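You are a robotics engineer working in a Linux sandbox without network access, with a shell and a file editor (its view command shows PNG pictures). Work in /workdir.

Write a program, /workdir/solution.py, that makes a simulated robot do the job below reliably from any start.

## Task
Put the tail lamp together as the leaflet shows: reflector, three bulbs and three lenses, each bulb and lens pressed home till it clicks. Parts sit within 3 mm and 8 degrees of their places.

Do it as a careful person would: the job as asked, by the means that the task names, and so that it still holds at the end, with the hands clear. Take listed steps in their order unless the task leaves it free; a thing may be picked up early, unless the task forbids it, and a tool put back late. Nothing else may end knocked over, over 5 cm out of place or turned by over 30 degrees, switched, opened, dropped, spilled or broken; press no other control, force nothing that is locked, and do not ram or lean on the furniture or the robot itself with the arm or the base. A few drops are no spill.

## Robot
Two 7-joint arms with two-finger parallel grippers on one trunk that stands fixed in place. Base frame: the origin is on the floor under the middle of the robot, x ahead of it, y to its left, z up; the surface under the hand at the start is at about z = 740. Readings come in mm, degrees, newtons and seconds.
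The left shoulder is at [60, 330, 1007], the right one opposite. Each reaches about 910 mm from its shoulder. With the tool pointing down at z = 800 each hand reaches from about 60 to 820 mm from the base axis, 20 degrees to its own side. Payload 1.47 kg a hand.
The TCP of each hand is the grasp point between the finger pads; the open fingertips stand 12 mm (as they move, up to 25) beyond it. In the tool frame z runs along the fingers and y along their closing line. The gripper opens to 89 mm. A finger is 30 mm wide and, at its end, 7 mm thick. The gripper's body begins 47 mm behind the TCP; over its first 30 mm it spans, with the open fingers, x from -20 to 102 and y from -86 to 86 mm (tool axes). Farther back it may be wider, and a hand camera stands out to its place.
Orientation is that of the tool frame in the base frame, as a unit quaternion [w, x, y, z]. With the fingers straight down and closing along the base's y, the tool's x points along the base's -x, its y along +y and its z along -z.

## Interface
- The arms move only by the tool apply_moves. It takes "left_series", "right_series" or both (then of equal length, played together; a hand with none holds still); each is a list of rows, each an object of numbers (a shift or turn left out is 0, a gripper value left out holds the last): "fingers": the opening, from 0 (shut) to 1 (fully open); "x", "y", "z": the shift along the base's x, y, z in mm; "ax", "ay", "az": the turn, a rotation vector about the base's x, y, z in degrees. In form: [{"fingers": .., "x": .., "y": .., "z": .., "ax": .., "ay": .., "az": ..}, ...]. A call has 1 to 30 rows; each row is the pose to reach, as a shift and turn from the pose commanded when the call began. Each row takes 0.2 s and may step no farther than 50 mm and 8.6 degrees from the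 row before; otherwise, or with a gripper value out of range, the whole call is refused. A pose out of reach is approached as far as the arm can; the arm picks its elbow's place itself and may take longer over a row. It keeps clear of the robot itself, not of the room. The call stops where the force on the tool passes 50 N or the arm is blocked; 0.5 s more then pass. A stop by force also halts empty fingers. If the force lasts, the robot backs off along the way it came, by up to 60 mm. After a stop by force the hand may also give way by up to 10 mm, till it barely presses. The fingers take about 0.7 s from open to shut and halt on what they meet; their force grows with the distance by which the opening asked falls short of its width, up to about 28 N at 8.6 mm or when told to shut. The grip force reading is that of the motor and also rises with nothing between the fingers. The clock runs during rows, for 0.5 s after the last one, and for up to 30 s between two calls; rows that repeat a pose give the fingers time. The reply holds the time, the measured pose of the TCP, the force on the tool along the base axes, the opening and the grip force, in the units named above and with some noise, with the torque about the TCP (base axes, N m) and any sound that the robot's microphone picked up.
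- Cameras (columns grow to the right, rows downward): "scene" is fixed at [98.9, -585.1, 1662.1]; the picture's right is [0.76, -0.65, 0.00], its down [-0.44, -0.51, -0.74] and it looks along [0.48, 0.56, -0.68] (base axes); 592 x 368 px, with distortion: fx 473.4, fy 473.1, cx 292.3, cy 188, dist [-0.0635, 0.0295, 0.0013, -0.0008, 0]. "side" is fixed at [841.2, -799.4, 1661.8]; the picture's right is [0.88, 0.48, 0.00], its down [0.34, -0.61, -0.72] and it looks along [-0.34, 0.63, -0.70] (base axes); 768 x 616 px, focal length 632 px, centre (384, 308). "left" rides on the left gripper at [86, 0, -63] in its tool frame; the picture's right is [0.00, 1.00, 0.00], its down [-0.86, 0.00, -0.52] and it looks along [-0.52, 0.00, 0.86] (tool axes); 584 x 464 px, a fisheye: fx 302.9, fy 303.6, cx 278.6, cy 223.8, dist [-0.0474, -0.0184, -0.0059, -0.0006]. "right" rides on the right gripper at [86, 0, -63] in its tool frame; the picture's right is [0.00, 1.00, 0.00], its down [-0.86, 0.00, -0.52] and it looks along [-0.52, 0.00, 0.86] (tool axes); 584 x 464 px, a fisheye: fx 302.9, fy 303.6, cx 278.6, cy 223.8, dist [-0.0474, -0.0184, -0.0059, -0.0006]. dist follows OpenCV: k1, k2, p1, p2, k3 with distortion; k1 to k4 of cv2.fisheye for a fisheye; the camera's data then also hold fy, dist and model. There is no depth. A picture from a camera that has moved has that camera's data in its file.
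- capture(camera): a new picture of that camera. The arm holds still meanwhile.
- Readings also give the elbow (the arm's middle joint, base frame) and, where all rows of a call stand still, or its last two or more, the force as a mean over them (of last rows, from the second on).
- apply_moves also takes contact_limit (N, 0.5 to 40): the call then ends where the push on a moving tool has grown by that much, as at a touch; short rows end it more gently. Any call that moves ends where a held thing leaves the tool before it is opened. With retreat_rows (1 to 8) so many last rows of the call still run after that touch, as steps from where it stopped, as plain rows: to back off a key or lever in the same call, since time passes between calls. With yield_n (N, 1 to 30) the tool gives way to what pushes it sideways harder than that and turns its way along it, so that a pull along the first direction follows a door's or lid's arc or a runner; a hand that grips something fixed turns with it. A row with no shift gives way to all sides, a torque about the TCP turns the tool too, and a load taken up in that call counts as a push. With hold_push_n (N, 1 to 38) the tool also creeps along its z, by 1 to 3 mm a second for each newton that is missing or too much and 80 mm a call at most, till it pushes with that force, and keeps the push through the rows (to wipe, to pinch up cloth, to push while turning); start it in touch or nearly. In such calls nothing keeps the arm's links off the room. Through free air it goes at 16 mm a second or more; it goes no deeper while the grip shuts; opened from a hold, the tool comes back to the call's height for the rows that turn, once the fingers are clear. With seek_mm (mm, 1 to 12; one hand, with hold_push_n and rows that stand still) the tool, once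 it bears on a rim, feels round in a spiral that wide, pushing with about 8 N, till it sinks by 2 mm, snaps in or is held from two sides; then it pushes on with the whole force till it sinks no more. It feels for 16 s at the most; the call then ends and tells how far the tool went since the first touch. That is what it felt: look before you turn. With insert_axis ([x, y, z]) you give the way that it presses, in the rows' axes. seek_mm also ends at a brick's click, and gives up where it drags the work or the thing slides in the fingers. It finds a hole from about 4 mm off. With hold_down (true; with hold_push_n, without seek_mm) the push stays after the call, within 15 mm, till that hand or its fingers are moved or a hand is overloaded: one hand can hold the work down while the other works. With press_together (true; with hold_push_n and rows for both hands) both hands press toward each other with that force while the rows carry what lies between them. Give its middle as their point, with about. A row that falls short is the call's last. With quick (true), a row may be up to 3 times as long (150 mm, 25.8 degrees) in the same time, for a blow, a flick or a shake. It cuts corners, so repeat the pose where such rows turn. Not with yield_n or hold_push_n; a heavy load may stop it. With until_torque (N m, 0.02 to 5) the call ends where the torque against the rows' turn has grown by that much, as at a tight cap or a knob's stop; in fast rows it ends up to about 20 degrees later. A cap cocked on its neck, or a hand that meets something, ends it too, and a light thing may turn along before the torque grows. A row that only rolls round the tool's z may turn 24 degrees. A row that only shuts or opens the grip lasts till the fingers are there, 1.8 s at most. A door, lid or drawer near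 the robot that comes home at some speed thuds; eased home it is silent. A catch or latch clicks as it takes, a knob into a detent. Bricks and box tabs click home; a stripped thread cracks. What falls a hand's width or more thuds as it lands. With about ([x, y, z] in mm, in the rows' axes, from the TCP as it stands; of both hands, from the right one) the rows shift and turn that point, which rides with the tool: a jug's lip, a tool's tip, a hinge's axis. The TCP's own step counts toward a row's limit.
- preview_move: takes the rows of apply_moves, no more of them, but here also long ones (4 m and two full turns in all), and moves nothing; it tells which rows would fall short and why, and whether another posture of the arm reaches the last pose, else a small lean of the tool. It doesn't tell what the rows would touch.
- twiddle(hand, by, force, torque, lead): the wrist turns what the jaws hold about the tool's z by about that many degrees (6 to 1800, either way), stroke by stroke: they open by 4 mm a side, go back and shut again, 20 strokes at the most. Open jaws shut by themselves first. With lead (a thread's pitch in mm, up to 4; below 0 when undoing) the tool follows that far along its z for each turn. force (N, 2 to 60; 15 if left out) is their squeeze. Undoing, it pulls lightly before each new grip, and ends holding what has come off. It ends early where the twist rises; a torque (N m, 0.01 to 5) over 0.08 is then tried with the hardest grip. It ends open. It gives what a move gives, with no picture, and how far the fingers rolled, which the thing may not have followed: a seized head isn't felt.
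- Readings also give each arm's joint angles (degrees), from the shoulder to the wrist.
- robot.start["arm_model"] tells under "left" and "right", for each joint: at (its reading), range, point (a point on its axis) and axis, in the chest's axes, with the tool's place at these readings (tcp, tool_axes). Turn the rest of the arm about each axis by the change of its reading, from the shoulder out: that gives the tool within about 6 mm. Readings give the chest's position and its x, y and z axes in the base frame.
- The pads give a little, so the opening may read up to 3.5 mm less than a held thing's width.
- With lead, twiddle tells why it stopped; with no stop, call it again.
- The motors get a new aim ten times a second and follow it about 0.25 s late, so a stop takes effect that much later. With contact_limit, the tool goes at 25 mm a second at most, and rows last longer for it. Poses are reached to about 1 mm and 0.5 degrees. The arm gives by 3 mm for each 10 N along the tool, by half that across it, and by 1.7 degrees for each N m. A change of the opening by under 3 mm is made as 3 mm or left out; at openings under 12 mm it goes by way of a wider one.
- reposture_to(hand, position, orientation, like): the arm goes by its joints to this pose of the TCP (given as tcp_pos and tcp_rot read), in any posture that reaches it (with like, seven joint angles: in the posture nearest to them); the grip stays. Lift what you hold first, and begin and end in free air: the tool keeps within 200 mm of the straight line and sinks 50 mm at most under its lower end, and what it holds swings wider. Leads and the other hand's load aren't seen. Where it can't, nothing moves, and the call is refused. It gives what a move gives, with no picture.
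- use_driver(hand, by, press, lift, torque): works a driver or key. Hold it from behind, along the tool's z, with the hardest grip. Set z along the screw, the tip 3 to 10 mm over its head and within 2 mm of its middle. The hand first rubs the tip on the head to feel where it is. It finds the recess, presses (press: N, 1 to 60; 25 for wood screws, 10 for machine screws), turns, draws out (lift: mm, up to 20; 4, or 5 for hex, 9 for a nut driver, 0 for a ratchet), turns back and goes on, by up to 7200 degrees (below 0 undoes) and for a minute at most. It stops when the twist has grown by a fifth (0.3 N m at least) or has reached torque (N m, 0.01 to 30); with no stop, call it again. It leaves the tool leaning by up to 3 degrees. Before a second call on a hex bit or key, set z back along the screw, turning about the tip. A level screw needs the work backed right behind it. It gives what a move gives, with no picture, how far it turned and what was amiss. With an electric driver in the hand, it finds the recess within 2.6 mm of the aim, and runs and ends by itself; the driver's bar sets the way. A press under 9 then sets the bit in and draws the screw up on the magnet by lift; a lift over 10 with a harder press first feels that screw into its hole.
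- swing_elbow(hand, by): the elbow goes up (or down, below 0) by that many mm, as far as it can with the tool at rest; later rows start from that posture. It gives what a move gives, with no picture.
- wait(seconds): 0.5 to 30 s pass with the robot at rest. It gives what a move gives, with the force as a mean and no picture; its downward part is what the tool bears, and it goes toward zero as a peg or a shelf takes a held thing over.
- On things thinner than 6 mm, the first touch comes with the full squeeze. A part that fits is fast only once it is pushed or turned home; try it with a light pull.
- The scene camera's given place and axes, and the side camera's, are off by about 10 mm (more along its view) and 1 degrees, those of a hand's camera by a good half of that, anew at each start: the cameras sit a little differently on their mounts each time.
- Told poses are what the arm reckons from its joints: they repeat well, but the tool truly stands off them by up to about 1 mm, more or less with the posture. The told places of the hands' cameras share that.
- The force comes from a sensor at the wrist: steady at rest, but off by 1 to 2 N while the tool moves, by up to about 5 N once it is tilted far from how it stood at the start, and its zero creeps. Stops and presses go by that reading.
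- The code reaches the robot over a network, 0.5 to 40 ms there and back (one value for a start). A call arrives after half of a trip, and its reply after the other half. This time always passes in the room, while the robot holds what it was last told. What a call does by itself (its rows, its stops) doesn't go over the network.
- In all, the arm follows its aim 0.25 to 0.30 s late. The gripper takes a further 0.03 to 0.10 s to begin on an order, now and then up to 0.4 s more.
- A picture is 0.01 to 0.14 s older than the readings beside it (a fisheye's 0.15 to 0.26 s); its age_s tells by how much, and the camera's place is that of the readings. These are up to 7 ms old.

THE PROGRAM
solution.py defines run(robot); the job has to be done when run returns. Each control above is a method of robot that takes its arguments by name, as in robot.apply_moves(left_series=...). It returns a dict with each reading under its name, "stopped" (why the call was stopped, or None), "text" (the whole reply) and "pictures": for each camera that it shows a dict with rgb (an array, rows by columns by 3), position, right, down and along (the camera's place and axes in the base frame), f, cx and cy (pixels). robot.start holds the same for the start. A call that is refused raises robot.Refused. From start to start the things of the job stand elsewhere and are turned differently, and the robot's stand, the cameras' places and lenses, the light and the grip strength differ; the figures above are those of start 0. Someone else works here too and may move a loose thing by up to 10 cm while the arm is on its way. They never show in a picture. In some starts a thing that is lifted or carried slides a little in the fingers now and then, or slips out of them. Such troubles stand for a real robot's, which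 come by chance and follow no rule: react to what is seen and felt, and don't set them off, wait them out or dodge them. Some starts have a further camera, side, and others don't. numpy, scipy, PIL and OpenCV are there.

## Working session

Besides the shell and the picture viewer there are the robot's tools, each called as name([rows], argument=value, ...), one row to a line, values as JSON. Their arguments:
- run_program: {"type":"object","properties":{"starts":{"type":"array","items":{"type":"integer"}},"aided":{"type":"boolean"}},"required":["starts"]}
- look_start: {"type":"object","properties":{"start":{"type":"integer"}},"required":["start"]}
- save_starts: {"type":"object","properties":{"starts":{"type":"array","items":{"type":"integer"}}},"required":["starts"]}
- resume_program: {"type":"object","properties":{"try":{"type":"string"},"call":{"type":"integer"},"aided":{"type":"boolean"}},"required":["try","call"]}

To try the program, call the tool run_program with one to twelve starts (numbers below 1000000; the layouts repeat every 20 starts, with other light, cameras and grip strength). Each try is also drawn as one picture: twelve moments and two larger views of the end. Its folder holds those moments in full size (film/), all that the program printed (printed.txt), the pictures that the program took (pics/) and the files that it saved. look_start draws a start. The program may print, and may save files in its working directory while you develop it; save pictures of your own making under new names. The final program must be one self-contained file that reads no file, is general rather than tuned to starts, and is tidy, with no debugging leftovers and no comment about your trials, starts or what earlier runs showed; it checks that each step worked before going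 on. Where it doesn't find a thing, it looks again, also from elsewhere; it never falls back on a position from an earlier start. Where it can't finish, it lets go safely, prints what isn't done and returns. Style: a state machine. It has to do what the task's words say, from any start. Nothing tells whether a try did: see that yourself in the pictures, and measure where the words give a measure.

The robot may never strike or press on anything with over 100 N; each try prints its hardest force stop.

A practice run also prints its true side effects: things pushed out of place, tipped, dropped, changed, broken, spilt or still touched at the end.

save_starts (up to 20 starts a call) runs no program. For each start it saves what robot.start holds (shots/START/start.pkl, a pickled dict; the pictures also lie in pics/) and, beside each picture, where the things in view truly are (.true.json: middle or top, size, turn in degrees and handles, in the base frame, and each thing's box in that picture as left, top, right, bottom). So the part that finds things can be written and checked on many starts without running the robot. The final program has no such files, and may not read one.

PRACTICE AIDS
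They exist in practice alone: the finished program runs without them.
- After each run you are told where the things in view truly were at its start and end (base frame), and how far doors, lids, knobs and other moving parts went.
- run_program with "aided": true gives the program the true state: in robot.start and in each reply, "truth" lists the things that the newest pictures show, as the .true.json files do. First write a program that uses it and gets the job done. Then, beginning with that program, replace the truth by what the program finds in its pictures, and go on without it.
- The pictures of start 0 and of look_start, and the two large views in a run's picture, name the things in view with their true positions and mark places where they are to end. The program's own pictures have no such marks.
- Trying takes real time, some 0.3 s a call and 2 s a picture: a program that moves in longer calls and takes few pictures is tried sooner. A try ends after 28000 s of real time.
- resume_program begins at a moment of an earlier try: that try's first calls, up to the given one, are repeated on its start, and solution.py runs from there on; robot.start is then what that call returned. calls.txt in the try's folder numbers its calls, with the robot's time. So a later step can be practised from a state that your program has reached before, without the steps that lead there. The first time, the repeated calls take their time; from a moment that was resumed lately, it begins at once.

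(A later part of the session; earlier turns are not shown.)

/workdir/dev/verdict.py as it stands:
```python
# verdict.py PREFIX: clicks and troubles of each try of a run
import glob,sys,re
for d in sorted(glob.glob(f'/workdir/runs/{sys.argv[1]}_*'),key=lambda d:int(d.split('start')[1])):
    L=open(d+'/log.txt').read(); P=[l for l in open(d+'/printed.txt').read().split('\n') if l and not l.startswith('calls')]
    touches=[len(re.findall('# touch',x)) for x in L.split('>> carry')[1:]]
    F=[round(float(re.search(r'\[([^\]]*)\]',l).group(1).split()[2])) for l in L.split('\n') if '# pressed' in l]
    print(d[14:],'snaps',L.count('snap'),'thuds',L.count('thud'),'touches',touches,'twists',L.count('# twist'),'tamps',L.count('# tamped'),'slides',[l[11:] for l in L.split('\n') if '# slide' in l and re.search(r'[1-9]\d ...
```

run_program(starts=[50,51,52,54,56,57,58,59,60,62,64,65], aided=true)

```text
start 50: the program ran to its end; ended at 491 s after 377 calls; force stops 0; side effects: none; picture: runs/027_start50/film.png
truly, at the start (base frame, mm): reflector bowl middle [635.0, 297.0, 748.0], turned -14.0 degrees; stop lamp bulb middle [524.0, -218.0, 758.0], turned -163.0 degrees; tail lamp lens middle [579.0, 123.0, 765.0], turned -161.0 degrees; indicator bulb middle [701.0, 233.0, 755.0], turned 112.0 degrees; indicator bulb middle [746.0, -188.0, 755.0], turned 39.0 degrees; indicator lens middle [778.0, -20.0, 765.0], turned 106.0 degrees; indicator lens middle [686.0, -166.0, 765.0], turned 17.0 degrees; distance tube middle [660.0, -855.0, 762.0], turned -90.0 degrees; bulb holder middle [585.0, -120.0, 748.0], turned -90.0 degrees; bright drive sprocket middle [720.0, -515.0, 757.0], turned -90.0 degrees; sprocket board middle [720.0,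 -515.0, 747.0], turned -90.0 degrees
truly, at the end (base frame, mm): reflector bowl middle [690.0, 49.0, 794.0], turned -68.0 degrees; stop lamp bulb middle [690.0, 50.0, 806.0], turned -90.0 degrees; tail lamp lens middle [690.0, 50.0, 805.0], turned -90.0 degrees; indicator bulb middle [690.0, 150.0, 803.0], turned 91.0 degrees; indicator bulb middle [690.0, -50.0, 803.0], turned 88.0 degrees; indicator lens middle [690.0, 150.0, 805.0], turned 136.0 degrees; indicator lens middle [690.0, -50.0, 805.0], turned 62.0 degrees; bright drive sprocket middle [720.0, -515.0, 757.0], turned -90.0 degrees; sprocket board middle [720.0, -515.0, 747.0], turned -90.0 degrees; bulb holder middle [585.0, -120.0, 748.0], turned -90.0 degrees; door middle [51.0, 572.0, 999.0], turned to 0.0 degrees (shut 0.0, open 100.0)
truly, parts that move: door turns from 0 (shut) to 100 (open) degrees: 0 at the start, 0 to 0 on the way, 0 at the end
calls 377 views 65 real 615

start 51: the program ran to its end; ended at 485 s after 366 calls; force stops 0; side effects: none; picture: runs/027_start51/film.png
truly, at the start (base frame, mm): reflector bowl middle [601.0, 271.0, 748.0], turned 99.0 degrees; stop lamp bulb middle [566.0, 102.0, 758.0], turned 139.0 degrees; tail lamp lens middle [705.0, 260.0, 765.0], turned -109.0 degrees; indicator bulb middle [591.0, -241.0, 755.0], turned -94.0 degrees; indicator bulb middle [590.0, 58.0, 755.0], turned -159.0 degrees; indicator lens middle [689.0, -160.0, 765.0], turned -18.0 degrees; indicator lens middle [778.0, 81.0, 765.0], turned 79.0 degrees; bulb holder middle [585.0, -120.0, 748.0], turned -90.0 degrees; lamp leaflet middle [948.0, -10.0, 873.0], turned -87.0 degrees
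truly, at the end (base frame, mm): reflector bowl middle [691.0, 50.0, 794.0], turned 99.0 degrees; stop lamp bulb middle [690.0, 50.0, 806.0], turned 89.0 degrees; tail lamp lens middle [690.0, 50.0, 805.0], turned -90.0 degrees; indicator bulb middle [690.0, -50.0, 803.0], turned -92.0 degrees; indicator bulb middle [690.0, 150.0, 803.0], turned -92.0 degrees; indicator lens middle [690.0, -50.0, 805.0], turned -18.0 degrees; indicator lens middle [690.0, 150.0, 805.0], turned 73.0 degrees; bright drive sprocket middle [720.0, -515.0, 757.0], turned -90.0 degrees; sprocket board middle [720.0, -515.0, 747.0], turned -90.0 degrees; bulb holder middle [585.0, -120.0, 748.0], turned -90.0 degrees; door middle [51.0, 572.0, 999.0], turned to 0.0 degrees (shut 0.0, open 100.0)
truly, parts that move: door turns from 0 (shut) to 100 (open) degrees: 0 at the start, 0 to 0 on the way, 0 at the end
calls 366 views 65 real 602

start 52: the program ran to its end; ended at 542 s after 405 calls; force stops 0; side effects: none; picture: runs/027_start52/film.png
truly, at the start (base frame, mm): reflector bowl middle [724.0, 262.0, 748.0], turned -11.0 degrees; stop lamp bulb middle [692.0, -170.0, 758.0], turned 32.0 degrees; tail lamp lens middle [580.0, 276.0, 765.0], turned -130.0 degrees; indicator bulb middle [594.0, -247.0, 755.0], turned -79.0 degrees; indicator bulb middle [618.0, 144.0, 755.0], turned 107.0 degrees; indicator lens middle [576.0, 56.0, 765.0], turned -101.0 degrees; indicator lens middle [763.0, -131.0, 765.0], turned 55.0 degrees
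truly, at the end (base frame, mm): reflector bowl middle [691.0, 50.0, 794.0], turned -7.0 degrees; stop lamp bulb middle [690.0, 50.0, 806.0], turned 89.0 degrees; tail lamp lens middle [690.0, 50.0, 805.0], turned -90.0 degrees; indicator bulb middle [690.0, -50.0, 803.0], turned -90.0 degrees; indicator bulb middle [690.0, 150.0, 803.0], turned 94.0 degrees; indicator lens middle [690.0, 150.0, 805.0], turned -86.0 degrees; indicator lens middle [690.0, -50.0, 805.0], turned 54.0 degrees; bright drive sprocket middle [720.0, -515.0, 757.0], turned -90.0 degrees; sprocket board middle [720.0, -515.0, 747.0], turned -90.0 degrees; bulb holder middle [585.0, -120.0, 748.0], turned -90.0 degrees; door middle [51.0, 572.0, 999.0], turned to 0.0 degrees (shut 0.0, open 100.0)
truly, parts that move: door turns from 0 (shut) to 100 (open) degrees: 0 at the start, 0 to 0 on the way, 0 at the end
press: the reflector doesn't go home
calls 405 views 69 real 658

start 54: the program ran to its end; ended at 500 s after 360 calls; force stops 0; side effects: none; picture: runs/027_start54/film.png
truly, at the start (base frame, mm): reflector bowl middle [608.0, 41.0, 748.0], turned -115.0 degrees; stop lamp bulb middle [603.0, 272.0, 758.0], turned 70.0 degrees; tail lamp lens middle [585.0, 140.0, 765.0], turned 139.0 degrees; indicator bulb middle [700.0, -232.0, 755.0], turned -89.0 degrees; indicator bulb middle [665.0, -158.0, 755.0], turned 93.0 degrees; indicator lens middle [759.0, -154.0, 765.0], turned -112.0 degrees; indicator lens middle [780.0, 48.0, 765.0], turned 157.0 degrees; bulb holder middle [585.0, -120.0, 748.0], turned -90.0 degrees
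truly, at the end (base frame, mm): reflector bowl middle [691.0, 50.0, 794.0], turned -11.0 degrees; stop lamp bulb middle [690.0, 50.0, 806.0], turned 90.0 degrees; tail lamp lens middle [690.0, 50.0, 805.0], turned 90.0 degrees; indicator bulb middle [690.0, -50.0, 803.0], turned -90.0 degrees; indicator bulb middle [690.0, 150.0, 803.0], turned 90.0 degrees; indicator lens middle [690.0, -50.0, 805.0], turned -112.0 degrees; indicator lens middle [690.0, 150.0, 805.0], turned 157.0 degrees; bright drive sprocket middle [720.0, -515.0, 757.0], turned -90.0 degrees; sprocket board middle [720.0, -515.0, 747.0], turned -90.0 degrees; bulb holder middle [585.0, -120.0, 748.0], turned -90.0 degrees; door middle [51.0, 572.0, 999.0], turned to 0.0 degrees (shut 0.0, open 100.0)
truly, parts that move: door turns from 0 (shut) to 100 (open) degrees: 0 at the start, 0 to 0 on the way, 0 at the end
calls 360 views 65 real 612

start 56: the program ran to its end; ended at 569 s after 396 calls; force stops 0; side effects: none; picture: runs/027_start56/film.png
truly, at the start (base frame, mm): reflector bowl middle [588.0, 250.0, 748.0], turned -56.0 degrees; stop lamp bulb middle [662.0, -117.0, 758.0], turned 7.0 degrees; tail lamp lens middle [693.0, 282.0, 765.0], turned 51.0 degrees; indicator bulb middle [587.0, 95.0, 755.0], turned -99.0 degrees; indicator bulb middle [711.0, -99.0, 755.0], turned -33.0 degrees; indicator lens middle [726.0, -156.0, 765.0], turned 71.0 degrees; indicator lens middle [762.0, 34.0, 765.0], turned 75.0 degrees; bulb holder middle [585.0, -120.0, 748.0], turned -90.0 degrees
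truly, at the end (base frame, mm): reflector bowl middle [690.0, 50.0, 794.0], turned -41.0 degrees; stop lamp bulb middle [690.0, 50.0, 806.0], turned 89.0 degrees; tail lamp lens middle [690.0, 50.0, 805.0], turned 90.0 degrees; indicator bulb middle [690.0, 150.0, 803.0], turned -89.0 degrees; indicator bulb middle [690.0, -50.0, 803.0], turned -89.0 degrees; indicator lens middle [690.0, -50.0, 805.0], turned 71.0 degrees; indicator lens middle [690.0, 150.0, 805.0], turned 75.0 degrees; bright drive sprocket middle [720.0, -515.0, 757.0], turned -90.0 degrees; sprocket board middle [720.0, -515.0, 747.0], turned -90.0 degrees; bulb holder middle [585.0, -120.0, 748.0], turned -90.0 degrees; door middle [51.0, 572.0, 999.0], turned to 0.0 degrees (shut 0.0, open 100.0)
truly, parts that move: door turns from 0 (shut) to 100 (open) degrees: 0 at the start, 0 to 0 on the way, 0 at the end
reach: the reflector is no longer where it was
calls 396 views 76 real 689

start 57: the program ran to its end; ended at 521 s after 385 calls; force stops 0; side effects: none; picture: runs/027_start57/film.png
truly, at the start (base frame, mm): reflector bowl middle [577.0, 335.0, 748.0], turned -59.0 degrees; stop lamp bulb middle [653.0, -240.0, 758.0], turned -125.0 degrees; tail lamp lens middle [590.0, 116.0, 765.0], turned 61.0 degrees; indicator bulb middle [546.0, 243.0, 755.0], turned -49.0 degrees; indicator bulb middle [553.0, 15.0, 755.0], turned -115.0 degrees; indicator lens middle [722.0, -157.0, 765.0], turned -104.0 degrees; indicator lens middle [780.0, 7.0, 765.0], turned 136.0 degrees
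truly, at the end (base frame, mm): reflector bowl middle [691.0, 50.0, 794.0], turned -59.0 degrees; stop lamp bulb middle [690.0, 50.0, 806.0], turned -89.0 degrees; tail lamp lens middle [690.0, 50.0, 805.0], turned 90.0 degrees; indicator bulb middle [690.0, 150.0, 803.0], turned -93.0 degrees; indicator bulb middle [690.0, -50.0, 803.0], turned -87.0 degrees; indicator lens middle [690.0, -50.0, 805.0], turned -89.0 degrees; indicator lens middle [690.0, 150.0, 805.0], turned 135.0 degrees; bright drive sprocket middle [720.0, -515.0, 757.0], turned -90.0 degrees; sprocket board middle [720.0, -515.0, 747.0], turned -90.0 degrees; bulb holder middle [585.0, -120.0, 748.0], turned -90.0 degrees; door middle [51.0, 572.0, 999.0], turned to 0.0 degrees (shut 0.0, open 100.0)
truly, parts that move: door turns from 0 (shut) to 100 (open) degrees: 0 at the start, 0 to 0 on the way, 0 at the end
calls 385 views 68 real 619

start 58: the program ran to its end; ended at 490 s after 368 calls; force stops 0; side effects: none; picture: runs/027_start58/film.png
truly, at the start (base frame, mm): reflector bowl middle [735.0, 278.0, 748.0], turned 23.0 degrees; stop lamp bulb middle [798.0, -89.0, 758.0], turned -139.0 degrees; tail lamp lens middle [636.0, 268.0, 765.0], turned 27.0 degrees; indicator bulb middle [639.0, -235.0, 755.0], turned -124.0 degrees; indicator bulb middle [544.0, -236.0, 755.0], turned -111.0 degrees; indicator lens middle [734.0, -145.0, 765.0], turned -176.0 degrees; indicator lens middle [583.0, 67.0, 765.0], turned 76.0 degrees; bulb holder middle [585.0, -120.0, 748.0], turned -90.0 degrees
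truly, at the end (base frame, mm): reflector bowl middle [691.0, 50.0, 794.0], turned 23.0 degrees; stop lamp bulb middle [690.0, 50.0, 806.0], turned -89.0 degrees; tail lamp lens middle [690.0, 50.0, 805.0], turned 90.0 degrees; indicator bulb middle [690.0, -50.0, 803.0], turned -91.0 degrees; indicator bulb middle [690.0, 150.0, 803.0], turned -90.0 degrees; indicator lens middle [690.0, -50.0, 805.0], turned -176.0 degrees; indicator lens middle [690.0, 150.0, 805.0], turned 76.0 degrees; bright drive sprocket middle [720.0, -515.0, 757.0], turned -90.0 degrees; sprocket board middle [720.0, -515.0, 747.0], turned -90.0 degrees; bulb holder middle [585.0, -120.0, 748.0], turned -90.0 degrees; door middle [51.0, 572.0, 999.0], turned to 0.0 degrees (shut 0.0, open 100.0)
truly, parts that move: door turns from 0 (shut) to 100 (open) degrees: 0 at the start, 0 to 0 on the way, 0 at the end
calls 368 views 65 real 605

start 59: the program ran to its end; ended at 566 s after 408 calls; force stops 0; side effects: none; picture: runs/027_start59/film.png
truly, at the start (base frame, mm): reflector bowl middle [726.0, 327.0, 748.0], turned 33.0 degrees; stop lamp bulb middle [526.0, -104.0, 758.0], turned -20.0 degrees; tail lamp lens middle [591.0, 194.0, 765.0], turned -129.0 degrees; indicator bulb middle [798.0, 31.0, 755.0], turned -57.0 degrees; indicator bulb middle [568.0, -244.0, 755.0], turned 82.0 degrees; indicator lens middle [566.0, 66.0, 765.0], turned -54.0 degrees; indicator lens middle [716.0, -165.0, 765.0], turned -168.0 degrees; bulb holder middle [585.0, -120.0, 748.0], turned -90.0 degrees
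truly, at the end (base frame, mm): reflector bowl middle [690.0, 50.0, 794.0], turned 31.0 degrees; stop lamp bulb middle [690.0, 50.0, 806.0], turned -89.0 degrees; tail lamp lens middle [690.0, 50.0, 805.0], turned -90.0 degrees; indicator bulb middle [690.0, 150.0, 803.0], turned -93.0 degrees; indicator bulb middle [690.0, -50.0, 803.0], turned 89.0 degrees; indicator lens middle [690.0, 150.0, 805.0], turned -54.0 degrees; indicator lens middle [690.0, -50.0, 805.0], turned -168.0 degrees; bright drive sprocket middle [720.0, -515.0, 757.0], turned -90.0 degrees; sprocket board middle [720.0, -515.0, 747.0], turned -90.0 degrees; bulb holder middle [585.0, -120.0, 748.0], turned -90.0 degrees; door middle [51.0, 572.0, 999.0], turned to 0.0 degrees (shut 0.0, open 100.0)
truly, parts that move: door turns from 0 (shut) to 100 (open) degrees: 0 at the start, 0 to 0 on the way, 0 at the end
reach: the reflector is no longer where it was
calls 408 views 76 real 689

start 60: the program ran to its end; ended at 502 s after 364 calls; force stops 0; side effects: none; picture: runs/027_start60/film.png
truly, at the start (base frame, mm): reflector bowl middle [594.0, 38.0, 748.0], turned -175.0 degrees; stop lamp bulb middle [656.0, -214.0, 758.0], turned 91.0 degrees; tail lamp lens middle [686.0, 278.0, 765.0], turned 72.0 degrees; indicator bulb middle [548.0, 71.0, 755.0], turned 94.0 degrees; indicator bulb middle [701.0, -158.0, 755.0], turned 4.0 degrees; indicator lens middle [771.0, -104.0, 765.0], turned 17.0 degrees; indicator lens middle [780.0, -236.0, 765.0], turned 130.0 degrees; bulb holder middle [585.0, -120.0, 748.0], turned -90.0 degrees
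truly, at the end (base frame, mm): reflector bowl middle [690.0, 49.0, 794.0], turned 125.0 degrees; stop lamp bulb middle [690.0, 50.0, 806.0], turned 89.0 degrees; tail lamp lens middle [690.0, 50.0, 805.0], turned 90.0 degrees; indicator bulb middle [690.0, 150.0, 803.0], turned 87.0 degrees; indicator bulb middle [690.0, -50.0, 803.0], turned 91.0 degrees; indicator lens middle [690.0, 150.0, 805.0], turned 2.0 degrees; indicator lens middle [690.0, -50.0, 805.0], turned 130.0 degrees; bright drive sprocket middle [720.0, -515.0, 757.0], turned -90.0 degrees; sprocket board middle [720.0, -515.0, 747.0], turned -90.0 degrees; bulb holder middle [585.0, -120.0, 748.0], turned -90.0 degrees; door middle [51.0, 572.0, 999.0], turned to 0.0 degrees (shut 0.0, open 100.0)
truly, parts that move: door turns from 0 (shut) to 100 (open) degrees: 0 at the start, 0 to 0 on the way, 0 at the end
calls 364 views 65 real 622

start 62: the program ran to its end; ended at 477 s after 358 calls; force stops 0; side effects: none; picture: runs/027_start62/film.png
truly, at the start (base frame, mm): reflector bowl middle [711.0, 257.0, 748.0], turned 87.0 degrees; stop lamp bulb middle [773.0, -60.0, 758.0], turned 178.0 degrees; tail lamp lens middle [636.0, 360.0, 765.0], turned -69.0 degrees; indicator bulb middle [640.0, -138.0, 755.0], turned -159.0 degrees; indicator bulb middle [538.0, -145.0, 755.0], turned -156.0 degrees; indicator lens middle [752.0, -176.0, 765.0], turned -48.0 degrees; indicator lens middle [567.0, 133.0, 765.0], turned -126.0 degrees; bulb holder middle [585.0, -120.0, 748.0], turned -90.0 degrees
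truly, at the end (base frame, mm): reflector bowl middle [691.0, 50.0, 794.0], turned 147.0 degrees; stop lamp bulb middle [690.0, 50.0, 806.0], turned -90.0 degrees; tail lamp lens middle [690.0, 50.0, 805.0], turned -90.0 degrees; indicator bulb middle [690.0, -50.0, 803.0], turned -92.0 degrees; indicator bulb middle [690.0, 150.0, 803.0], turned -90.0 degrees; indicator lens middle [690.0, -50.0, 805.0], turned -48.0 degrees; indicator lens middle [690.0, 150.0, 805.0], turned -126.0 degrees; bright drive sprocket middle [720.0, -515.0, 757.0], turned -90.0 degrees; sprocket board middle [720.0, -515.0, 747.0], turned -90.0 degrees; bulb holder middle [585.0, -120.0, 748.0], turned -90.0 degrees; door middle [51.0, 572.0, 999.0], turned to 0.0 degrees (shut 0.0, open 100.0)
truly, parts that move: door turns from 0 (shut) to 100 (open) degrees: 0 at the start, 0 to 0 on the way, 0 at the end
calls 358 views 65 real 577

start 64: the program ran to its end; ended at 719 s after 510 calls; force stops 0; side effects: none; picture: runs/027_start64/film.png
truly, at the start (base frame, mm): reflector bowl middle [734.0, 260.0, 748.0], turned 88.0 degrees; stop lamp bulb middle [611.0, -21.0, 758.0], turned -151.0 degrees; tail lamp lens middle [585.0, 141.0, 765.0], turned -106.0 degrees; indicator bulb middle [541.0, 28.0, 755.0], turned 117.0 degrees; indicator bulb middle [533.0, -100.0, 755.0], turned 177.0 degrees; indicator lens middle [693.0, -208.0, 765.0], turned 126.0 degrees; indicator lens middle [662.0, -312.0, 765.0], turned 144.0 degrees; bulb holder middle [585.0, -170.0, 748.0], turned -90.0 degrees
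truly, at the end (base frame, mm): reflector bowl middle [690.0, 0.0, 794.0], turned 88.0 degrees; stop lamp bulb middle [690.0, 0.0, 806.0], turned 90.0 degrees; tail lamp lens middle [690.0, 0.0, 805.0], turned -90.0 degrees; indicator bulb middle [690.0, 100.0, 803.0], turned 91.0 degrees; indicator bulb middle [690.0, -100.0, 803.0], turned 92.0 degrees; indicator lens middle [690.0, 100.0, 805.0], turned 96.0 degrees; indicator lens middle [690.0, -100.0, 805.0], turned 144.0 degrees; bulb holder middle [585.0, -170.0, 748.0], turned -90.0 degrees; bright drive sprocket middle [720.0, -565.0, 757.0], turned -90.0 degrees; sprocket board middle [720.0, -565.0, 747.0], turned -90.0 degrees; door middle [51.0, 522.0, 999.0], turned to 0.0 degrees (shut 0.0, open 100.0)
truly, parts that move: door turns from 0 (shut) to 100 (open) degrees: 0 at the start, 0 to 0 on the way, 0 at the end
inspect: the stop bulb is no longer where it was
calls 510 views 93 real 826

start 65: the program ran to its end; ended at 501 s after 366 calls; force stops 0; side effects: none; picture: runs/027_start65/film.png
truly, at the start (base frame, mm): reflector bowl middle [693.0, 270.0, 748.0], turned 151.0 degrees; stop lamp bulb middle [600.0, 8.0, 758.0], turned -51.0 degrees; tail lamp lens middle [606.0, 280.0, 765.0], turned 88.0 degrees; indicator bulb middle [797.0, -89.0, 755.0], turned -155.0 degrees; indicator bulb middle [740.0, -216.0, 755.0], turned 178.0 degrees; indicator lens middle [608.0, 64.0, 765.0], turned -86.0 degrees; indicator lens middle [679.0, -194.0, 765.0], turned -163.0 degrees; distance tube middle [660.0, -855.0, 762.0], turned -90.0 degrees; bright drive sprocket middle [720.0, -515.0, 757.0], turned -90.0 degrees; sprocket board middle [720.0, -515.0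, 747.0], turned -90.0 degrees
truly, at the end (base frame, mm): reflector bowl middle [690.0, 50.0, 794.0], turned 153.0 degrees; stop lamp bulb middle [690.0, 50.0, 806.0], turned -92.0 degrees; tail lamp lens middle [690.0, 50.0, 805.0], turned 90.0 degrees; indicator bulb middle [690.0, 150.0, 803.0], turned -90.0 degrees; indicator bulb middle [690.0, -50.0, 803.0], turned -93.0 degrees; indicator lens middle [690.0, 150.0, 805.0], turned -71.0 degrees; indicator lens middle [690.0, -50.0, 805.0], turned -163.0 degrees; bright drive sprocket middle [720.0, -515.0, 757.0], turned -90.0 degrees; sprocket board middle [720.0, -515.0, 747.0], turned -90.0 degrees; bulb holder middle [585.0, -120.0, 748.0], turned -90.0 degrees; door middle [51.0, 572.0, 999.0], turned to 0.0 degrees (shut 0.0, open 100.0)
truly, parts that move: door turns from 0 (shut) to 100 (open) degrees: 0 at the start, 0 to 0 on the way, 0 at the end
calls 366 views 65 real 617
```

```bash
cd /workdir; python3 dev/verdict.py 027
```

```text
027_start50 snaps 6 thuds 0 touches [1, 1, 1, 1, 1, 1, 1] twists 9 tamps 0 slides [] []
027_start51 snaps 6 thuds 0 touches [1, 1, 1, 1, 1, 1, 1] twists 0 tamps 0 slides [] []
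027_start52 snaps 6 thuds 0 touches [1, 1, 1, 1, 1, 1, 1, 1, 1] twists 10 tamps 0 slides [] ["press: the reflector doesn't go home"]
027_start54 snaps 6 thuds 0 touches [1, 1, 1, 1, 1, 1, 1] twists 0 tamps 0 slides [] []
027_start56 snaps 6 thuds 0 touches [1, 1, 1, 1, 1, 1, 1] twists 0 tamps 0 slides [] ['reach: the reflector is no longer where it was']
027_start57 snaps 6 thuds 0 touches [1, 1, 1, 1, 1, 1, 1] twists 9 tamps 0 slides [] []
027_start58 snaps 6 thuds 0 touches [1, 1, 1, 1, 1, 1, 1] twists 10 tamps 0 slides [] []
027_start59 snaps 6 thuds 0 touches [1, 1, 1, 1, 1, 1, 1] twists 10 tamps 0 slides ['[3.81 0.17 2.19]'] ['reach: the reflector is no longer where it was']
027_start60 snaps 6 thuds 0 touches [1, 1, 1, 1, 1, 1, 1] twists 0 tamps 0 slides ['[0.03 0.04 8.57]'] []
027_start62 snaps 6 thuds 0 touches [1, 1, 1, 1, 1, 1, 1] twists 0 tamps 0 slides [] []
027_start64 snaps 6 thuds 0 touches [1, 1, 1, 1, 1, 1, 1, 1, 1] twists 10 tamps 0 slides [] ['inspect: the stop bulb is no longer where it was']
027_start65 snaps 6 thuds 0 touches [1, 1, 1, 1, 1, 1, 1] twists 0 tamps 0 slides [] []
```

```bash
cd /workdir; ls; wc -l src/*.py; cat dev/build.sh; ls runs | tail -15
```

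```text
backup
dev
keep
pics
runs
shots
solution.py
src
start0
  180 src/a_geometry.py
  131 src/b_view.py
  134 src/c_lamp.py
  300 src/d_parts.py
   73 src/e_blade.py
  238 src/f_hand.py
  131 src/g_plan.py
  511 src/h_job.py
 1698 total
#!/bin/bash
# build.sh [overlay files...]   (with none: the clean final file)
cd /workdir
python3 - "$@" <<'P'
import glob,sys
parts=[open(f).read().strip('\n') for f in sorted(glob.glob('src/*.py'))]
s='\n\n\n'.join(parts)+'\n'
if not sys.argv[1:]: s=''.join(l for l in s.splitlines(True) if not l.lstrip().startswith('NOTE'))
for f in sys.argv[1:]: s+=open(f).read()
compile(s,'solution.py','exec')
open('solution.py','w').write(s); print(len(s.split('\n')),'lines')
P
026_start45
026_start46
026_start49
027_start50
027_start51
027_start52
027_start54
027_start56
027_start57
027_start58
027_start59
027_start60
027_start62
027_start64
027_start65
```

```bash
cd /workdir; cat runs/027_start52/printed.txt | head -120
```

```text
press: the reflector doesn't go home
calls 405 views 69 real 658
```

```bash
cd /workdir; cat src/h_job.py
```

```text
# ---------------------------------------------------------------- the job

STEPS = ((REFLECTOR, 0), (STOP_BULB, 0), (INDICATOR_BULB, 100), (INDICATOR_BULB, -100),
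         (TAIL_LENS, 0), (INDICATOR_LENS, 100), (INDICATOR_LENS, -100))
OFFSETS = ((0, 0), (1.5, 0), (-1.5, 0), (0, 1.5), (0, -1.5), (3, 0), (-3, 0))
SURVEY_SHIFTS = ((0, 0, 0), (0, 0, 0), (70, -90, 50), (-80, 90, -50), (80, 70, -25), (-70, -70, 25))
MOST_SETBACKS = 30


class Assembly:
    """The state machine: each state is a method that returns the next state.

    find_lamp, calibrate_hands and survey learn where things are. Each part then goes through choose,
    inspect (bulbs only), decide, approach, reach, grip, carry, seat, press, release and check. A part that
    can't go straight to the lamp, a fallen bulb or a thing in the way is taken to a free spot first, with
    set_down instead of seat and press. Any trouble leads to recover.
    """

    def __init__(self, robot):
        self.robot = robot
        self.hands = [Hand(robot, side) for side in ("left", "right")]
        self.workers = []
        self.hand = self.bench = self.fixtures = None
        self.steps = list(STEPS)
        self.parts, self.fitted, self.views = [], [], []
        self.step = self.part = self.transfer = None
        self.zero = np.zeros(3)
        self.setbacks = 0

    def run(self):
        state = self.find_lamp
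        while state is not None:
            state = self.advance(state)
        for kind, _ in self.steps:
            print(f"Not done: the {kind.name} isn't fitted.")

    def advance(self, state):
        try:
            return state()
        except (Trouble, self.robot.Refused) as trouble:
            print(f"{state.__name__}: {trouble}")
            self.setbacks += 1
            if self.setbacks <= MOST_SETBACKS + 2:
                return self.recover
            return None if state == self.let_go else self.let_go

    # ---- what is known

    def lamp(self):
        return lamp_blocks(self.bench) + [part.block() for part in self.fitted]

    def surroundings(self, *without):
        """The leaflet and the loose things; till they are known, all the room that they may take."""
        if self.fixtures is None:
            sheet = Slope(from_bench(self.bench, np.array([[120, 0, 0]]))[0], self.bench[3], 600)
            return [sheet, Block(self.bench[:3], self.bench[2] + SOCKET_TOP - 1, (600, 600))]
        return self.fixtures + [part.block() for part in self.parts if part not in without]

    def obstacles(self, *without):
        return self.lamp() + self.surroundings(*without)

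    def gap(self):
        """How far the held part still is above its goal."""
        return self.hand.held().foot[2] - self.transfer.goal.foot[2]

    # ---- plans

    def way_to(self, part, goals, *without):
        """The best transfer of a part to one of these goals, given in the bench's frame, or None."""
        grips = upright_grips if not part.lying else lifting_grips if goals[0].lying else righting_grips
        ways = [best_transfer(hand, part, grips(part), [goal.on(hand.bench) for goal in goals],
                              self.lamp(), self.surroundings(part, *without)) for hand in self.workers]
        return max(ways, key=merit_of)

    def way_home(self, part, step, keyed, *without):
        kind, y = step
        home = Part(kind, np.array([0, y, kind.home]), frame(90))
        way = None if part.lying else self.way_to(part, home.all_round(180 if keyed else 15), *without)
        return way and replace(way, step=step)

    def way_by_table(self, part, lying, step, *without):
        """A transfer to a free spot, standing or lying, from which the part can go on toward a step's place."""
        kind, best = part.kind, None
        for spot in free_spots(self.bench, kind, self.obstacles(part), 6):
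            standing = Part(kind, spot, frame(0)).all_round(30)
            goals = lying_bulb(kind, spot, 0).all_round(30) if lying else standing
            if merit_of(best) > 12 or not self.way_to(part, goals, *without):
                continue
            if lying:
                onward = [merit_of(self.way_to(goal.on(self.bench), standing, part)) - 5 for goal in goals]
            elif kind.keyed and not part.lying:
                onward = 2 * [merit_of(self.way_home(goal.on(self.bench), step, True, part)) for goal in goals[:6]]
            else:
                onward = 12 * [merit_of(self.way_home(goals[0].on(self.bench), step, False, part))]
            way = self.way_to(part, [goal for goal, merit in zip(goals, onward) if merit > max(onward) - 3], *without)
            best = max(best, way and replace(way, merit=min(way.merit, max(*onward, -50))), key=merit_of)
        return best

    def way_on(self, part, *without):
        """The next transfer of the chosen part: home if that can be done, or else by way of the table."""
        way = self.way_home(part, self.step, part.kind.keyed, *without) or self.way_by_table(part, False, self.step, *without)
        just_laid = self.transfer and self.transfer.goal.lying and self.transfer.goal.block().distance(part.middle) < 10
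        if part.lying and merit_of(way) < (-50 if just_laid else 8):
            way = max(way, self.way_by_table(part, True, self.step, *without), key=merit_of)
        return way

    def way_to_make_room(self):
        """A transfer of the nearest loose thing without which the chosen part can be taken."""
        loose = [part for part in self.parts if part is not self.part and part.kind is not HOLDER]
        for other in sorted(loose, key=lambda part: part.block().distance(self.part.middle)):
            step = next(step for step in self.steps if step[0] is other.kind)
            way = self.way_on(self.part, other) and self.way_by_table(other, other.lying, step)
            if way:
                return way
        return None

    def way_back(self):
        """A transfer of the held part, in its present grip, to a free spot or else to where it came from."""
        transfer, part = self.transfer, self.transfer.part
        spots = [from_bench(self.bench, spot[None])[0] for spot in free_spots(self.bench, part.kind, self.obstacles(), 3)]
        goals = [goal for spot in spots for goal in part.shifted(np.r_[(spot - part.middle)[:2], 0, 0, 0, 0]).all_round(90)]
        grips = [Grips(transfer.pick[None], transfer.width, np.zeros(1))]
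        way = goals and best_transfer(transfer.hand, part, grips, goals, self.lamp(), self.surroundings())
        return way or replace(transfer, goal=part, place=transfer.pick, step=None)

    # ---- moves that several states share

    def begin(self, transfer):
        """Set out on a transfer or, where there is none, on one that makes room for it."""
        self.transfer = transfer or self.way_to_make_room()
        if not self.transfer:
            raise Trouble(f"no hand can bring the {self.part.kind.name} to its place")
        NOTE('plan', self.transfer.part.kind.name, self.transfer.hand.side, self.transfer.pick, self.transfer.place, self.transfer.opening, self.transfer.merit, self.transfer.step is not None)
        self.setbacks += self.transfer.step is None
        return self.approach

    def park(self, hand):
        if not hand.parked:
            hand.travel(hand.resting_place(self.bench), self.obstacles())
            hand.parked = True

    def use(self, hand):
        for other in self.hands:
            if other is not hand:
                self.hand = other
                self.park(other)
        self.hand = hand

    def nearest_hand(self, point):
        return min(self.workers, key=lambda hand: np.linalg.norm(point - hand.shoulder))

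    def look_round(self, target, spots, wishes):
        """Pictures of some spots, each from as near as may be to a wished bearing, elevation, distance, yaw and pitch."""
        hand, obstacles, views = self.hand, self.obstacles(), []
        for wish in wishes[::1 if hand.posture(hand.pose)[2] < 180 else -1]:
            poses, sights = hand.viewpoints(target, spots, obstacles, (45, 55, 65, 75, 85), (wish[2], wish[2] + 40), 30)
            off = np.c_[sights, poses[:, 4]] - wish
            off[:, 0] = wrap(off[:, 0] - bearing(target - hand.shoulder))
            if len(poses):
                hand.travel(poses[np.argmin(off ** 2 @ [0.3, 1, 0.2, 0.3, 1] + 100 * hand.dislike(poses))], obstacles)
                views.append(hand.view())
        return views

    def sight(self, part):
        """A new picture and a part fitted to it, if it shows well; neither it nor a lens near it may have been moved."""
        view, others = self.hand.view(), self.obstacles(part)
        for lens in self.parts:
            if lens.kind in (TAIL_LENS, INDICATOR_LENS) and is_missing(view, lens, self.obstacles(lens)):
                raise Trouble(f"the {lens.kind.name} is no longer where it was")
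        guess = part.resting_at(self.hand.bench[2])
        if shown(view, outline(view, guess, 32)[0], others).mean() < 0.25:
            NOTE('hidden', part.kind.name)
            return view, guess
        seen, share = fit_outline([view], guess, others, guess.table_motions() / 10, shaded=True)
        NOTE('sight', part.kind.name, seen.foot - part.foot, wrap(seen.yaw - part.yaw), share)
        if share < 0.3:
            raise Trouble(f"the {part.kind.name} is no longer where it was")
        return view, guess if part.lying and share < 0.6 else seen

    def aim_grasp(self):
        """Let the grasp follow what a new picture shows."""
        transfer, part = self.transfer, self.transfer.part
        _, seen = self.sight(part)
        transfer.pick = regrasp(transfer.pick, part, seen)
        part.foot, part.axes = seen.foot, seen.axes

    def touch_down(self, offset, rim):
        """Lower the held part, beside its goal by an offset, onto a rim so high above it; returns whether it touched."""
        hand = self.hand
        place = hand.pose_for(self.transfer.goal.shifted(np.r_[frame(self.bench[3]) @ [*offset, 0], 0, 0, 0]))
        hand.move(place + [0, 0, max(self.gap(), rim + 2.5), 0, 0])
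        self.zero = hand.force
        touched = self.gap() > rim + 8 and hand.sink(self.gap() - rim - 4, 3, 4) or hand.sink(self.gap() + 3, 2.5, 1.5)
        NOTE('touch', offset, self.gap(), hand.held().foot - self.transfer.goal.foot)
        return touched

    def lean(self, force):
        """Push down step by step, giving way sideways, up to a force or a click; returns whether either came."""
        hand = self.hand
        inward = -level(bearing(hand.position - hand.shoulder))
        for _ in range(20):
            felt = hand.force - self.zero
            if hand.clicks or felt[2] > force - 1:
                return True
            depth = np.clip(0.7 * (force - felt[2]), 1, 2.5)
            hand.nudge(0.25 * felt * [1, 1, 0] + depth * (0.2 * inward * (felt[2] > 1) - UP))
        return False

    # ---- the states: learning where things are

    def find_lamp(self):
        """Tilt the hand cameras toward the table till one of them shows the lamp's base."""
        wrists = [np.r_[hand.position[:2], min(hand.position[2], TABLE_Z + 240), hand.pose[3]] for hand in self.hands]
        for turn, pitch in ((0, 15), (50, 15), (-50, 15), (0, 30), (180, -10)):
            for hand, (*place, yaw) in zip(self.hands, wrists):
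                place = place + 247 * np.sin(np.radians(pitch)) * level(yaw + turn)
                goals = hand.unwound(np.array([[*place, yaw + turn + more, pitch] for more in (0, 15, -15, 30, -30)]))
                try:
                    hand.swing_to(goals[np.argmax(hand.ease(goals) > 0)])
                except self.robot.Refused:
                    continue
                bench, likeness = spot_lamp(hand.view())
                if likeness > 0.7:
                    self.bench = bench
                    return self.calibrate_hands
        print("The lamp's base isn't found.")
        return None

    def calibrate_hands(self):
        """Each hand within reach looks at the base from all round, to learn where it is and how the camera sits."""
        wishes = [(24, 55, 250, 0, 20), (60, 55, 220, 24, 0), (130, 75, 220, -24, -10), (180, 85, 220, 0, -30),
                  (230, 75, 220, 24, -10), (300, 55, 220, -24, 0)]
        for hand, other in zip(self.hands, self.hands[::-1]):
            hand.bounds = work_bounds(self.bench) + [Block(other.resting_place(self.bench), 2000, radius=60)]
        distance = lambda hand: np.linalg.norm(self.bench[:2] - hand.shoulder[:2])
        workers = sorted((hand for hand in self.hands if distance(hand) < 860), key=distance)[::-1]
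        for hand in workers:
            if hand.bench is not None:
                continue
            self.use(hand)
            sockets = from_bench(self.bench, grid([0], SOCKET_Y, [SOCKET_TOP]))
            views = self.look_round(sockets[1], sockets, wishes)
            bench, share = calibrate(views, self.bench, hand.mount)
            NOTE('calibrated', bench, hand.mount, share)
            if share < 0.5:
                hand.mount[:] = 0
                raise Trouble(f"the {hand.side} camera's pictures don't fit the lamp's base")
            self.bench = hand.bench = bench
            for view in views:
                view.bench = bench
            self.views += views
        self.workers = workers
        return self.survey if workers else None

    def survey(self):
        """Look over the table round the lamp, each time from other places, and find what is there."""
        *shift, turn = SURVEY_SHIFTS[self.setbacks % len(SURVEY_SHIFTS)]
        wishes = [(280 + turn, 65, 260, 0, 0), (180 + turn, 85, 280, 0, -20), (40 + turn, 65, 260, 0, 10)]
        views, self.views = self.views, []
        for y in (250, -250) if views else (250, 0, -250):
            target = from_bench(self.bench, np.array([[shift[0] - 10, shift[1] + y, 0]]))[0]
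            self.use(self.nearest_hand(target))
            views += self.look_round(target, target + grid([-70, 70], [-70, 70], [SOCKET_TOP + 40 * (y == 0)]), wishes)
        self.fixtures, self.parts = self.fixtures or find_leaflet(views, self.bench), []
        for kind in (TAIL_LENS, INDICATOR_LENS, HOLDER, REFLECTOR, STOP_BULB, INDICATOR_BULB):
            count = sum(step[0] is kind for step in self.steps) + (kind is HOLDER)
            if count:
                self.parts += find_parts(views, self.bench, kind, count, self.obstacles())
        NOTE('survey', *[(p.kind.name, p.middle.round(), round(p.yaw), p.lying) for p in self.parts])
        return self.choose

    # ---- the states: one part after another

    def choose(self):
        """Pick the next part, and for one of a pair the place that leaves the other within reach too."""
        if not self.steps or self.setbacks > MOST_SETBACKS:
            return self.finish
        kind = self.steps[0][0]
        parts = [part for part in self.parts if part.kind is kind]
        steps = [step for step in self.steps if step[0] is kind]
        if not parts:
            raise Trouble(f"the {kind.name} isn't found")
        pairings = [[(merit_of(self.way_home(part, step, kind.boxy)), part, step) for part, step in zip(parts, order)]
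                    for order in itertools.permutations(steps)]
        pairing = max(pairings, key=lambda pairs: sum(pair[0] for pair in pairs))
        _, self.part, self.step = max(pairing, key=lambda pair: pair[0])
        return self.inspect if kind.blade else self.decide

    def inspect(self):
        """Look at a bulb from low down on several sides, to see how its blade is turned or how it lies."""
        bulb = self.part
        hand, others = self.nearest_hand(bulb.foot), self.obstacles(bulb)
        self.use(hand)
        if bulb.lying:
            target, elevations = bulb.middle, (27, 34, 44, 54, 64, 74)
            spots = bulb.place(grid([bulb.kind.radius / 2], [0], np.array([0.5, 0, 1]) * bulb.kind.height))
            spots = spots[distance_to(others, spots) > [-np.inf, 5, 5]]
        else:
            target, elevations = bulb.foot + 4 * UP, (14, 20, 27, 34)
            spots = ring(bulb.foot + 1.5 * UP, bulb.kind.blade / 2 + 2, 4)[0]
        poses, sights = hand.viewpoints(target, spots, others, elevations, (110, 140, 175, 220), 10)
        costs = np.abs(np.c_[sights[:, 1:], poses[:, 4]]) @ [0.1, 0.02, 0.01, 0.01] + hand.dislike(poses)
        costs[bulb.block().distance(from_tool(poses, hand_shape(FULL_OPENING))).min(1) < 15] = np.inf
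        chosen = []
        while len(chosen) < 4 and np.isfinite(costs).any():
            chosen.append(costs.argmin())
            apart = sights[:, 0] - sights[chosen[-1], 0]
            costs += 3 * np.exp(-(wrap(apart, 180) / 30) ** 2)
            costs[np.abs(wrap(apart)) < 20] = np.inf
        views = []
        for pose in sorted(poses[chosen], key=lambda pose: abs(pose[3] - hand.pose[3])):
            hand.travel(pose, self.obstacles())
            views.append(self.sight(bulb)[0])
        if not views:
            return self.begin(self.way_by_table(bulb, bulb.lying, self.step))
        seen = (fit_fallen if bulb.lying else fit_standing)(views, bulb.resting_at(hand.bench[2]), others)
        NOTE('inspected', seen.middle, seen.yaw, TRUE_YAW(seen))
        bulb.foot, bulb.axes = seen.foot, seen.axes
        return self.decide

    def decide(self):
        """Settle what is moved next, by which hand and where to."""
        return self.begin(self.way_on(self.part))

    def approach(self):
        """Come above the part and see that it is still there."""
        hand = self.transfer.hand
        self.use(hand)
        hand.travel(hand.raised(self.transfer.pick, 80)[-1], self.obstacles())
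        self.aim_grasp()
        return self.reach

    def reach(self):
        """Lower the open fingers round the part and centre them on it."""
        hand, transfer = self.hand, self.transfer
        hand.open_to(transfer.opening)
        above = transfer.part.block().top + 8 - from_tool(transfer.pick, hand_shape(hand.opening))[:, 2].min()
        hand.follow(hand.raised(transfer.pick, 80)[-2:1:-1])
        hand.move(transfer.pick + [0, 0, above, 0, 0])
        self.aim_grasp()
        hand.follow(line(hand.aim, transfer.pick, 4), contact_limit=3)
        if hand.stopped:
            if hand.position[2] > transfer.pick[2] + 3:
                raise Trouble(f"the fingers met something at the {transfer.part.kind.name}")
            hand.nudge(UP)
        self.aim_grasp()
        miss = (transfer.pick[:3] - hand.position) * [1, 1, 0]
        if abs(miss @ hand.axes[:, 1]) > 0.7:
            hand.nudge(0.7 * miss)
        return self.grip

    def grip(self):
        """Shut the fingers and check by their opening that they hold the part."""
        hand, transfer, part = self.hand, self.transfer, self.transfer.part
        hand.open_to(0)
        if not part.kind.width - 3 < hand.opening < transfer.width + 3:
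            hand.open_to(transfer.opening)
            raise Trouble(f"the fingers didn't close on the {part.kind.name}")
        hand.hold(part.turned(wrap(hand.pose[3] - part.yaw, 180) * part.kind.boxy))
        hand.load.foot[1] -= hand.load.middle[1]
        hand.clicks = 0
        self.parts.remove(part)
        return self.carry

    def carry(self):
        """Bring the part above its goal, clear of what it has to pass over."""
        hand, goal = self.hand, self.transfer.goal
        top = max(block.top for block in self.lamp() if block.distance(goal.foot - 40 * UP) < 0)
        lift = max(top + 14 - goal.foot[2], 22)
        hand.travel(hand.raised(self.transfer.place, lift)[-1], self.obstacles())
        hand.move(hand.raised(hand.pose_for(goal), lift)[-1])
        return self.seat if self.transfer.step else self.set_down

    def set_down(self):
        """Lower the part till the table bears it; a bulb that is to stand is let go unloaded, between close fingers."""
        hand, goal = self.hand, self.transfer.goal
        if not self.touch_down((0, 0), 0) and not hand.sink(50, 2.5, 1.5):
            raise Trouble(f"the {goal.kind.name} doesn't come to rest on the table")
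        hand.relax()
        if self.gap() > 8:
            hand.hold(hand.held().resting_at(hand.bench[2]))
            raise Trouble(f"the {goal.kind.name} meets something above the table")
        if goal.kind.blade and not goal.lying:
            hand.nudge(1.2 * UP)
            hand.open_to(goal.kind.width + 0.4)
        return self.release

    def seat(self):
        """See whether the part has slid, and lower it into its guide; where it catches, feel round for the way in.

        A bulb that touches early hangs lower than was thought, and is looked at again.
        """
        hand, kind = self.hand, self.transfer.part.kind
        if kind.push:
            NOTE_before = hand.load.foot.copy()
            hand.hold(fit_slide(hand.view(), hand.held()))
            NOTE('slide', hand.load.foot - NOTE_before)
        depth = rim = kind.entry - kind.home
        inside = lambda: hand.clicks or self.gap() < rim - min(0.5 * depth, 3.3)
        for offset in OFFSETS:
            self.touch_down(offset, rim)
            if kind.blade and self.gap() > depth + 2:
                hand.hold(hand.held().shifted(np.r_[(depth - self.gap()) * UP, 0, 0, 0]))
                hand.rise(10)
                return self.seat
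            if not inside():
                self.lean(5)
                NOTE('leaned', self.gap())
            rim = max(rim, self.gap())
            for twist in [2] * 4 + [-2] * 8 if kind.blade and (offset == (0, 0) or self.gap() < rim - 0.6) else []:
                if not inside():
                    hand.nudge(np.zeros(3), twist)
                    NOTE('twist', twist, self.gap())
            if inside():
                return self.press
            hand.relax()
            hand.rise(rim + 2.5 - self.gap())
        raise Trouble(f"the {kind.name} doesn't go in")

    def press(self):
        """Push the part home till it clicks; the reflector only has to lie on its seat."""
        hand, kind = self.hand, self.transfer.part.kind
        withstood = self.lean(kind.push or 4)
        NOTE('pressed', kind.name, hand.clicks, hand.force - self.zero, self.gap(), hand.held().foot - self.transfer.goal.foot)
        hand.relax()
        if not hand.clicks and (self.gap() > 2.5 or kind.push and withstood):
            raise Trouble(f"the {kind.name} doesn't go home")
        return self.release

    def release(self):
        """Let go and draw the fingers up and away."""
        hand, transfer = self.hand, self.transfer
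        hand.load = None
        hand.open_to(transfer.opening)
        hand.rise(70)
        return self.tamp if transfer.step and transfer.part.kind.push and not hand.clicks else self.check

    def tamp(self):
        """Press a part that hasn't clicked on its top, with the shut fingers."""
        hand, goal = self.hand, self.transfer.goal
        yaw, pitch = hand.aim[3:4], hand.aim[4:5]
        top = pad_poses(goal.foot + goal.kind.height * UP, yaw, pitch, np.clip(pitch, -12, 12), 0)[0]
        hand.open_to(0)
        hand.move(top + [0, 0, 12, 0, 0])
        self.zero = hand.force
        hand.sink(16, 2.5, 1.5)
        self.lean(goal.kind.push + 4)
        gap = hand.position[2] - top[2]
        NOTE('tamped', hand.clicks, gap, hand.force - self.zero)
        hand.relax()
        hand.rise(50)
        if not hand.clicks and gap > 0.6:
            print(f"Not done: the {goal.kind.name} is in its place but doesn't click.")
            return self.finish
        return self.check

    def check(self):
        """See that the part has stayed where it was put, if need be from a second place."""
        hand, goal, step = self.hand, self.transfer.goal, self.transfer.step
        hand.open_to(FULL_OPENING)
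        ground = lamp_blocks(self.bench)[:2]
        seen, mark = confirm([hand.view()], goal, ground)
        if mark < 0.4:
            seen, mark = confirm(self.look_round(goal.middle, goal.surface()[::16], [(40, 65, 220, 0, 10)]), goal, ground)
        NOTE('check', seen.foot - goal.foot, mark)
        if mark < 0.4 and not hand.clicks:
            raise Trouble(f"the {goal.kind.name} hasn't stayed where it was put")
        if step:
            self.fitted.append(goal)
            self.steps.remove(step)
            self.setbacks = 0
        else:
            self.parts.append(seen)
        return self.choose

    # ---- the states: troubles and the end

    def recover(self):
        """Get the hand clear; then put down what it holds, or else look at the table anew."""
        hand = self.hand
        if hand is None:
            return self.find_lamp
        hand.mishaps.append(hand.wish)
        hand.rise(max(self.bench[2] + 130 - hand.position[2], 10))
        if hand.load is not None:
            self.transfer = self.way_back()
            return self.carry
        hand.open_to(FULL_OPENING)
        if not self.steps or self.setbacks > MOST_SETBACKS:
            return self.finish
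        return self.survey if self.workers else self.calibrate_hands

    def let_go(self):
        """The last resort: lower what is held onto whatever is under it, and leave it there."""
        hand = self.hand
        if hand is not None and hand.load is not None:
            hand.sink(hand.held().foot[2] - self.bench[2] + 5, 2.5, 4)
            hand.load = None
            hand.open_to(self.transfer.opening)
            hand.rise(70)
        return None

    def finish(self):
        """Draw the hands back from the work."""
        for self.hand in self.workers:
            self.park(self.hand)
        return None


def run(robot):
    Assembly(robot).run()
```

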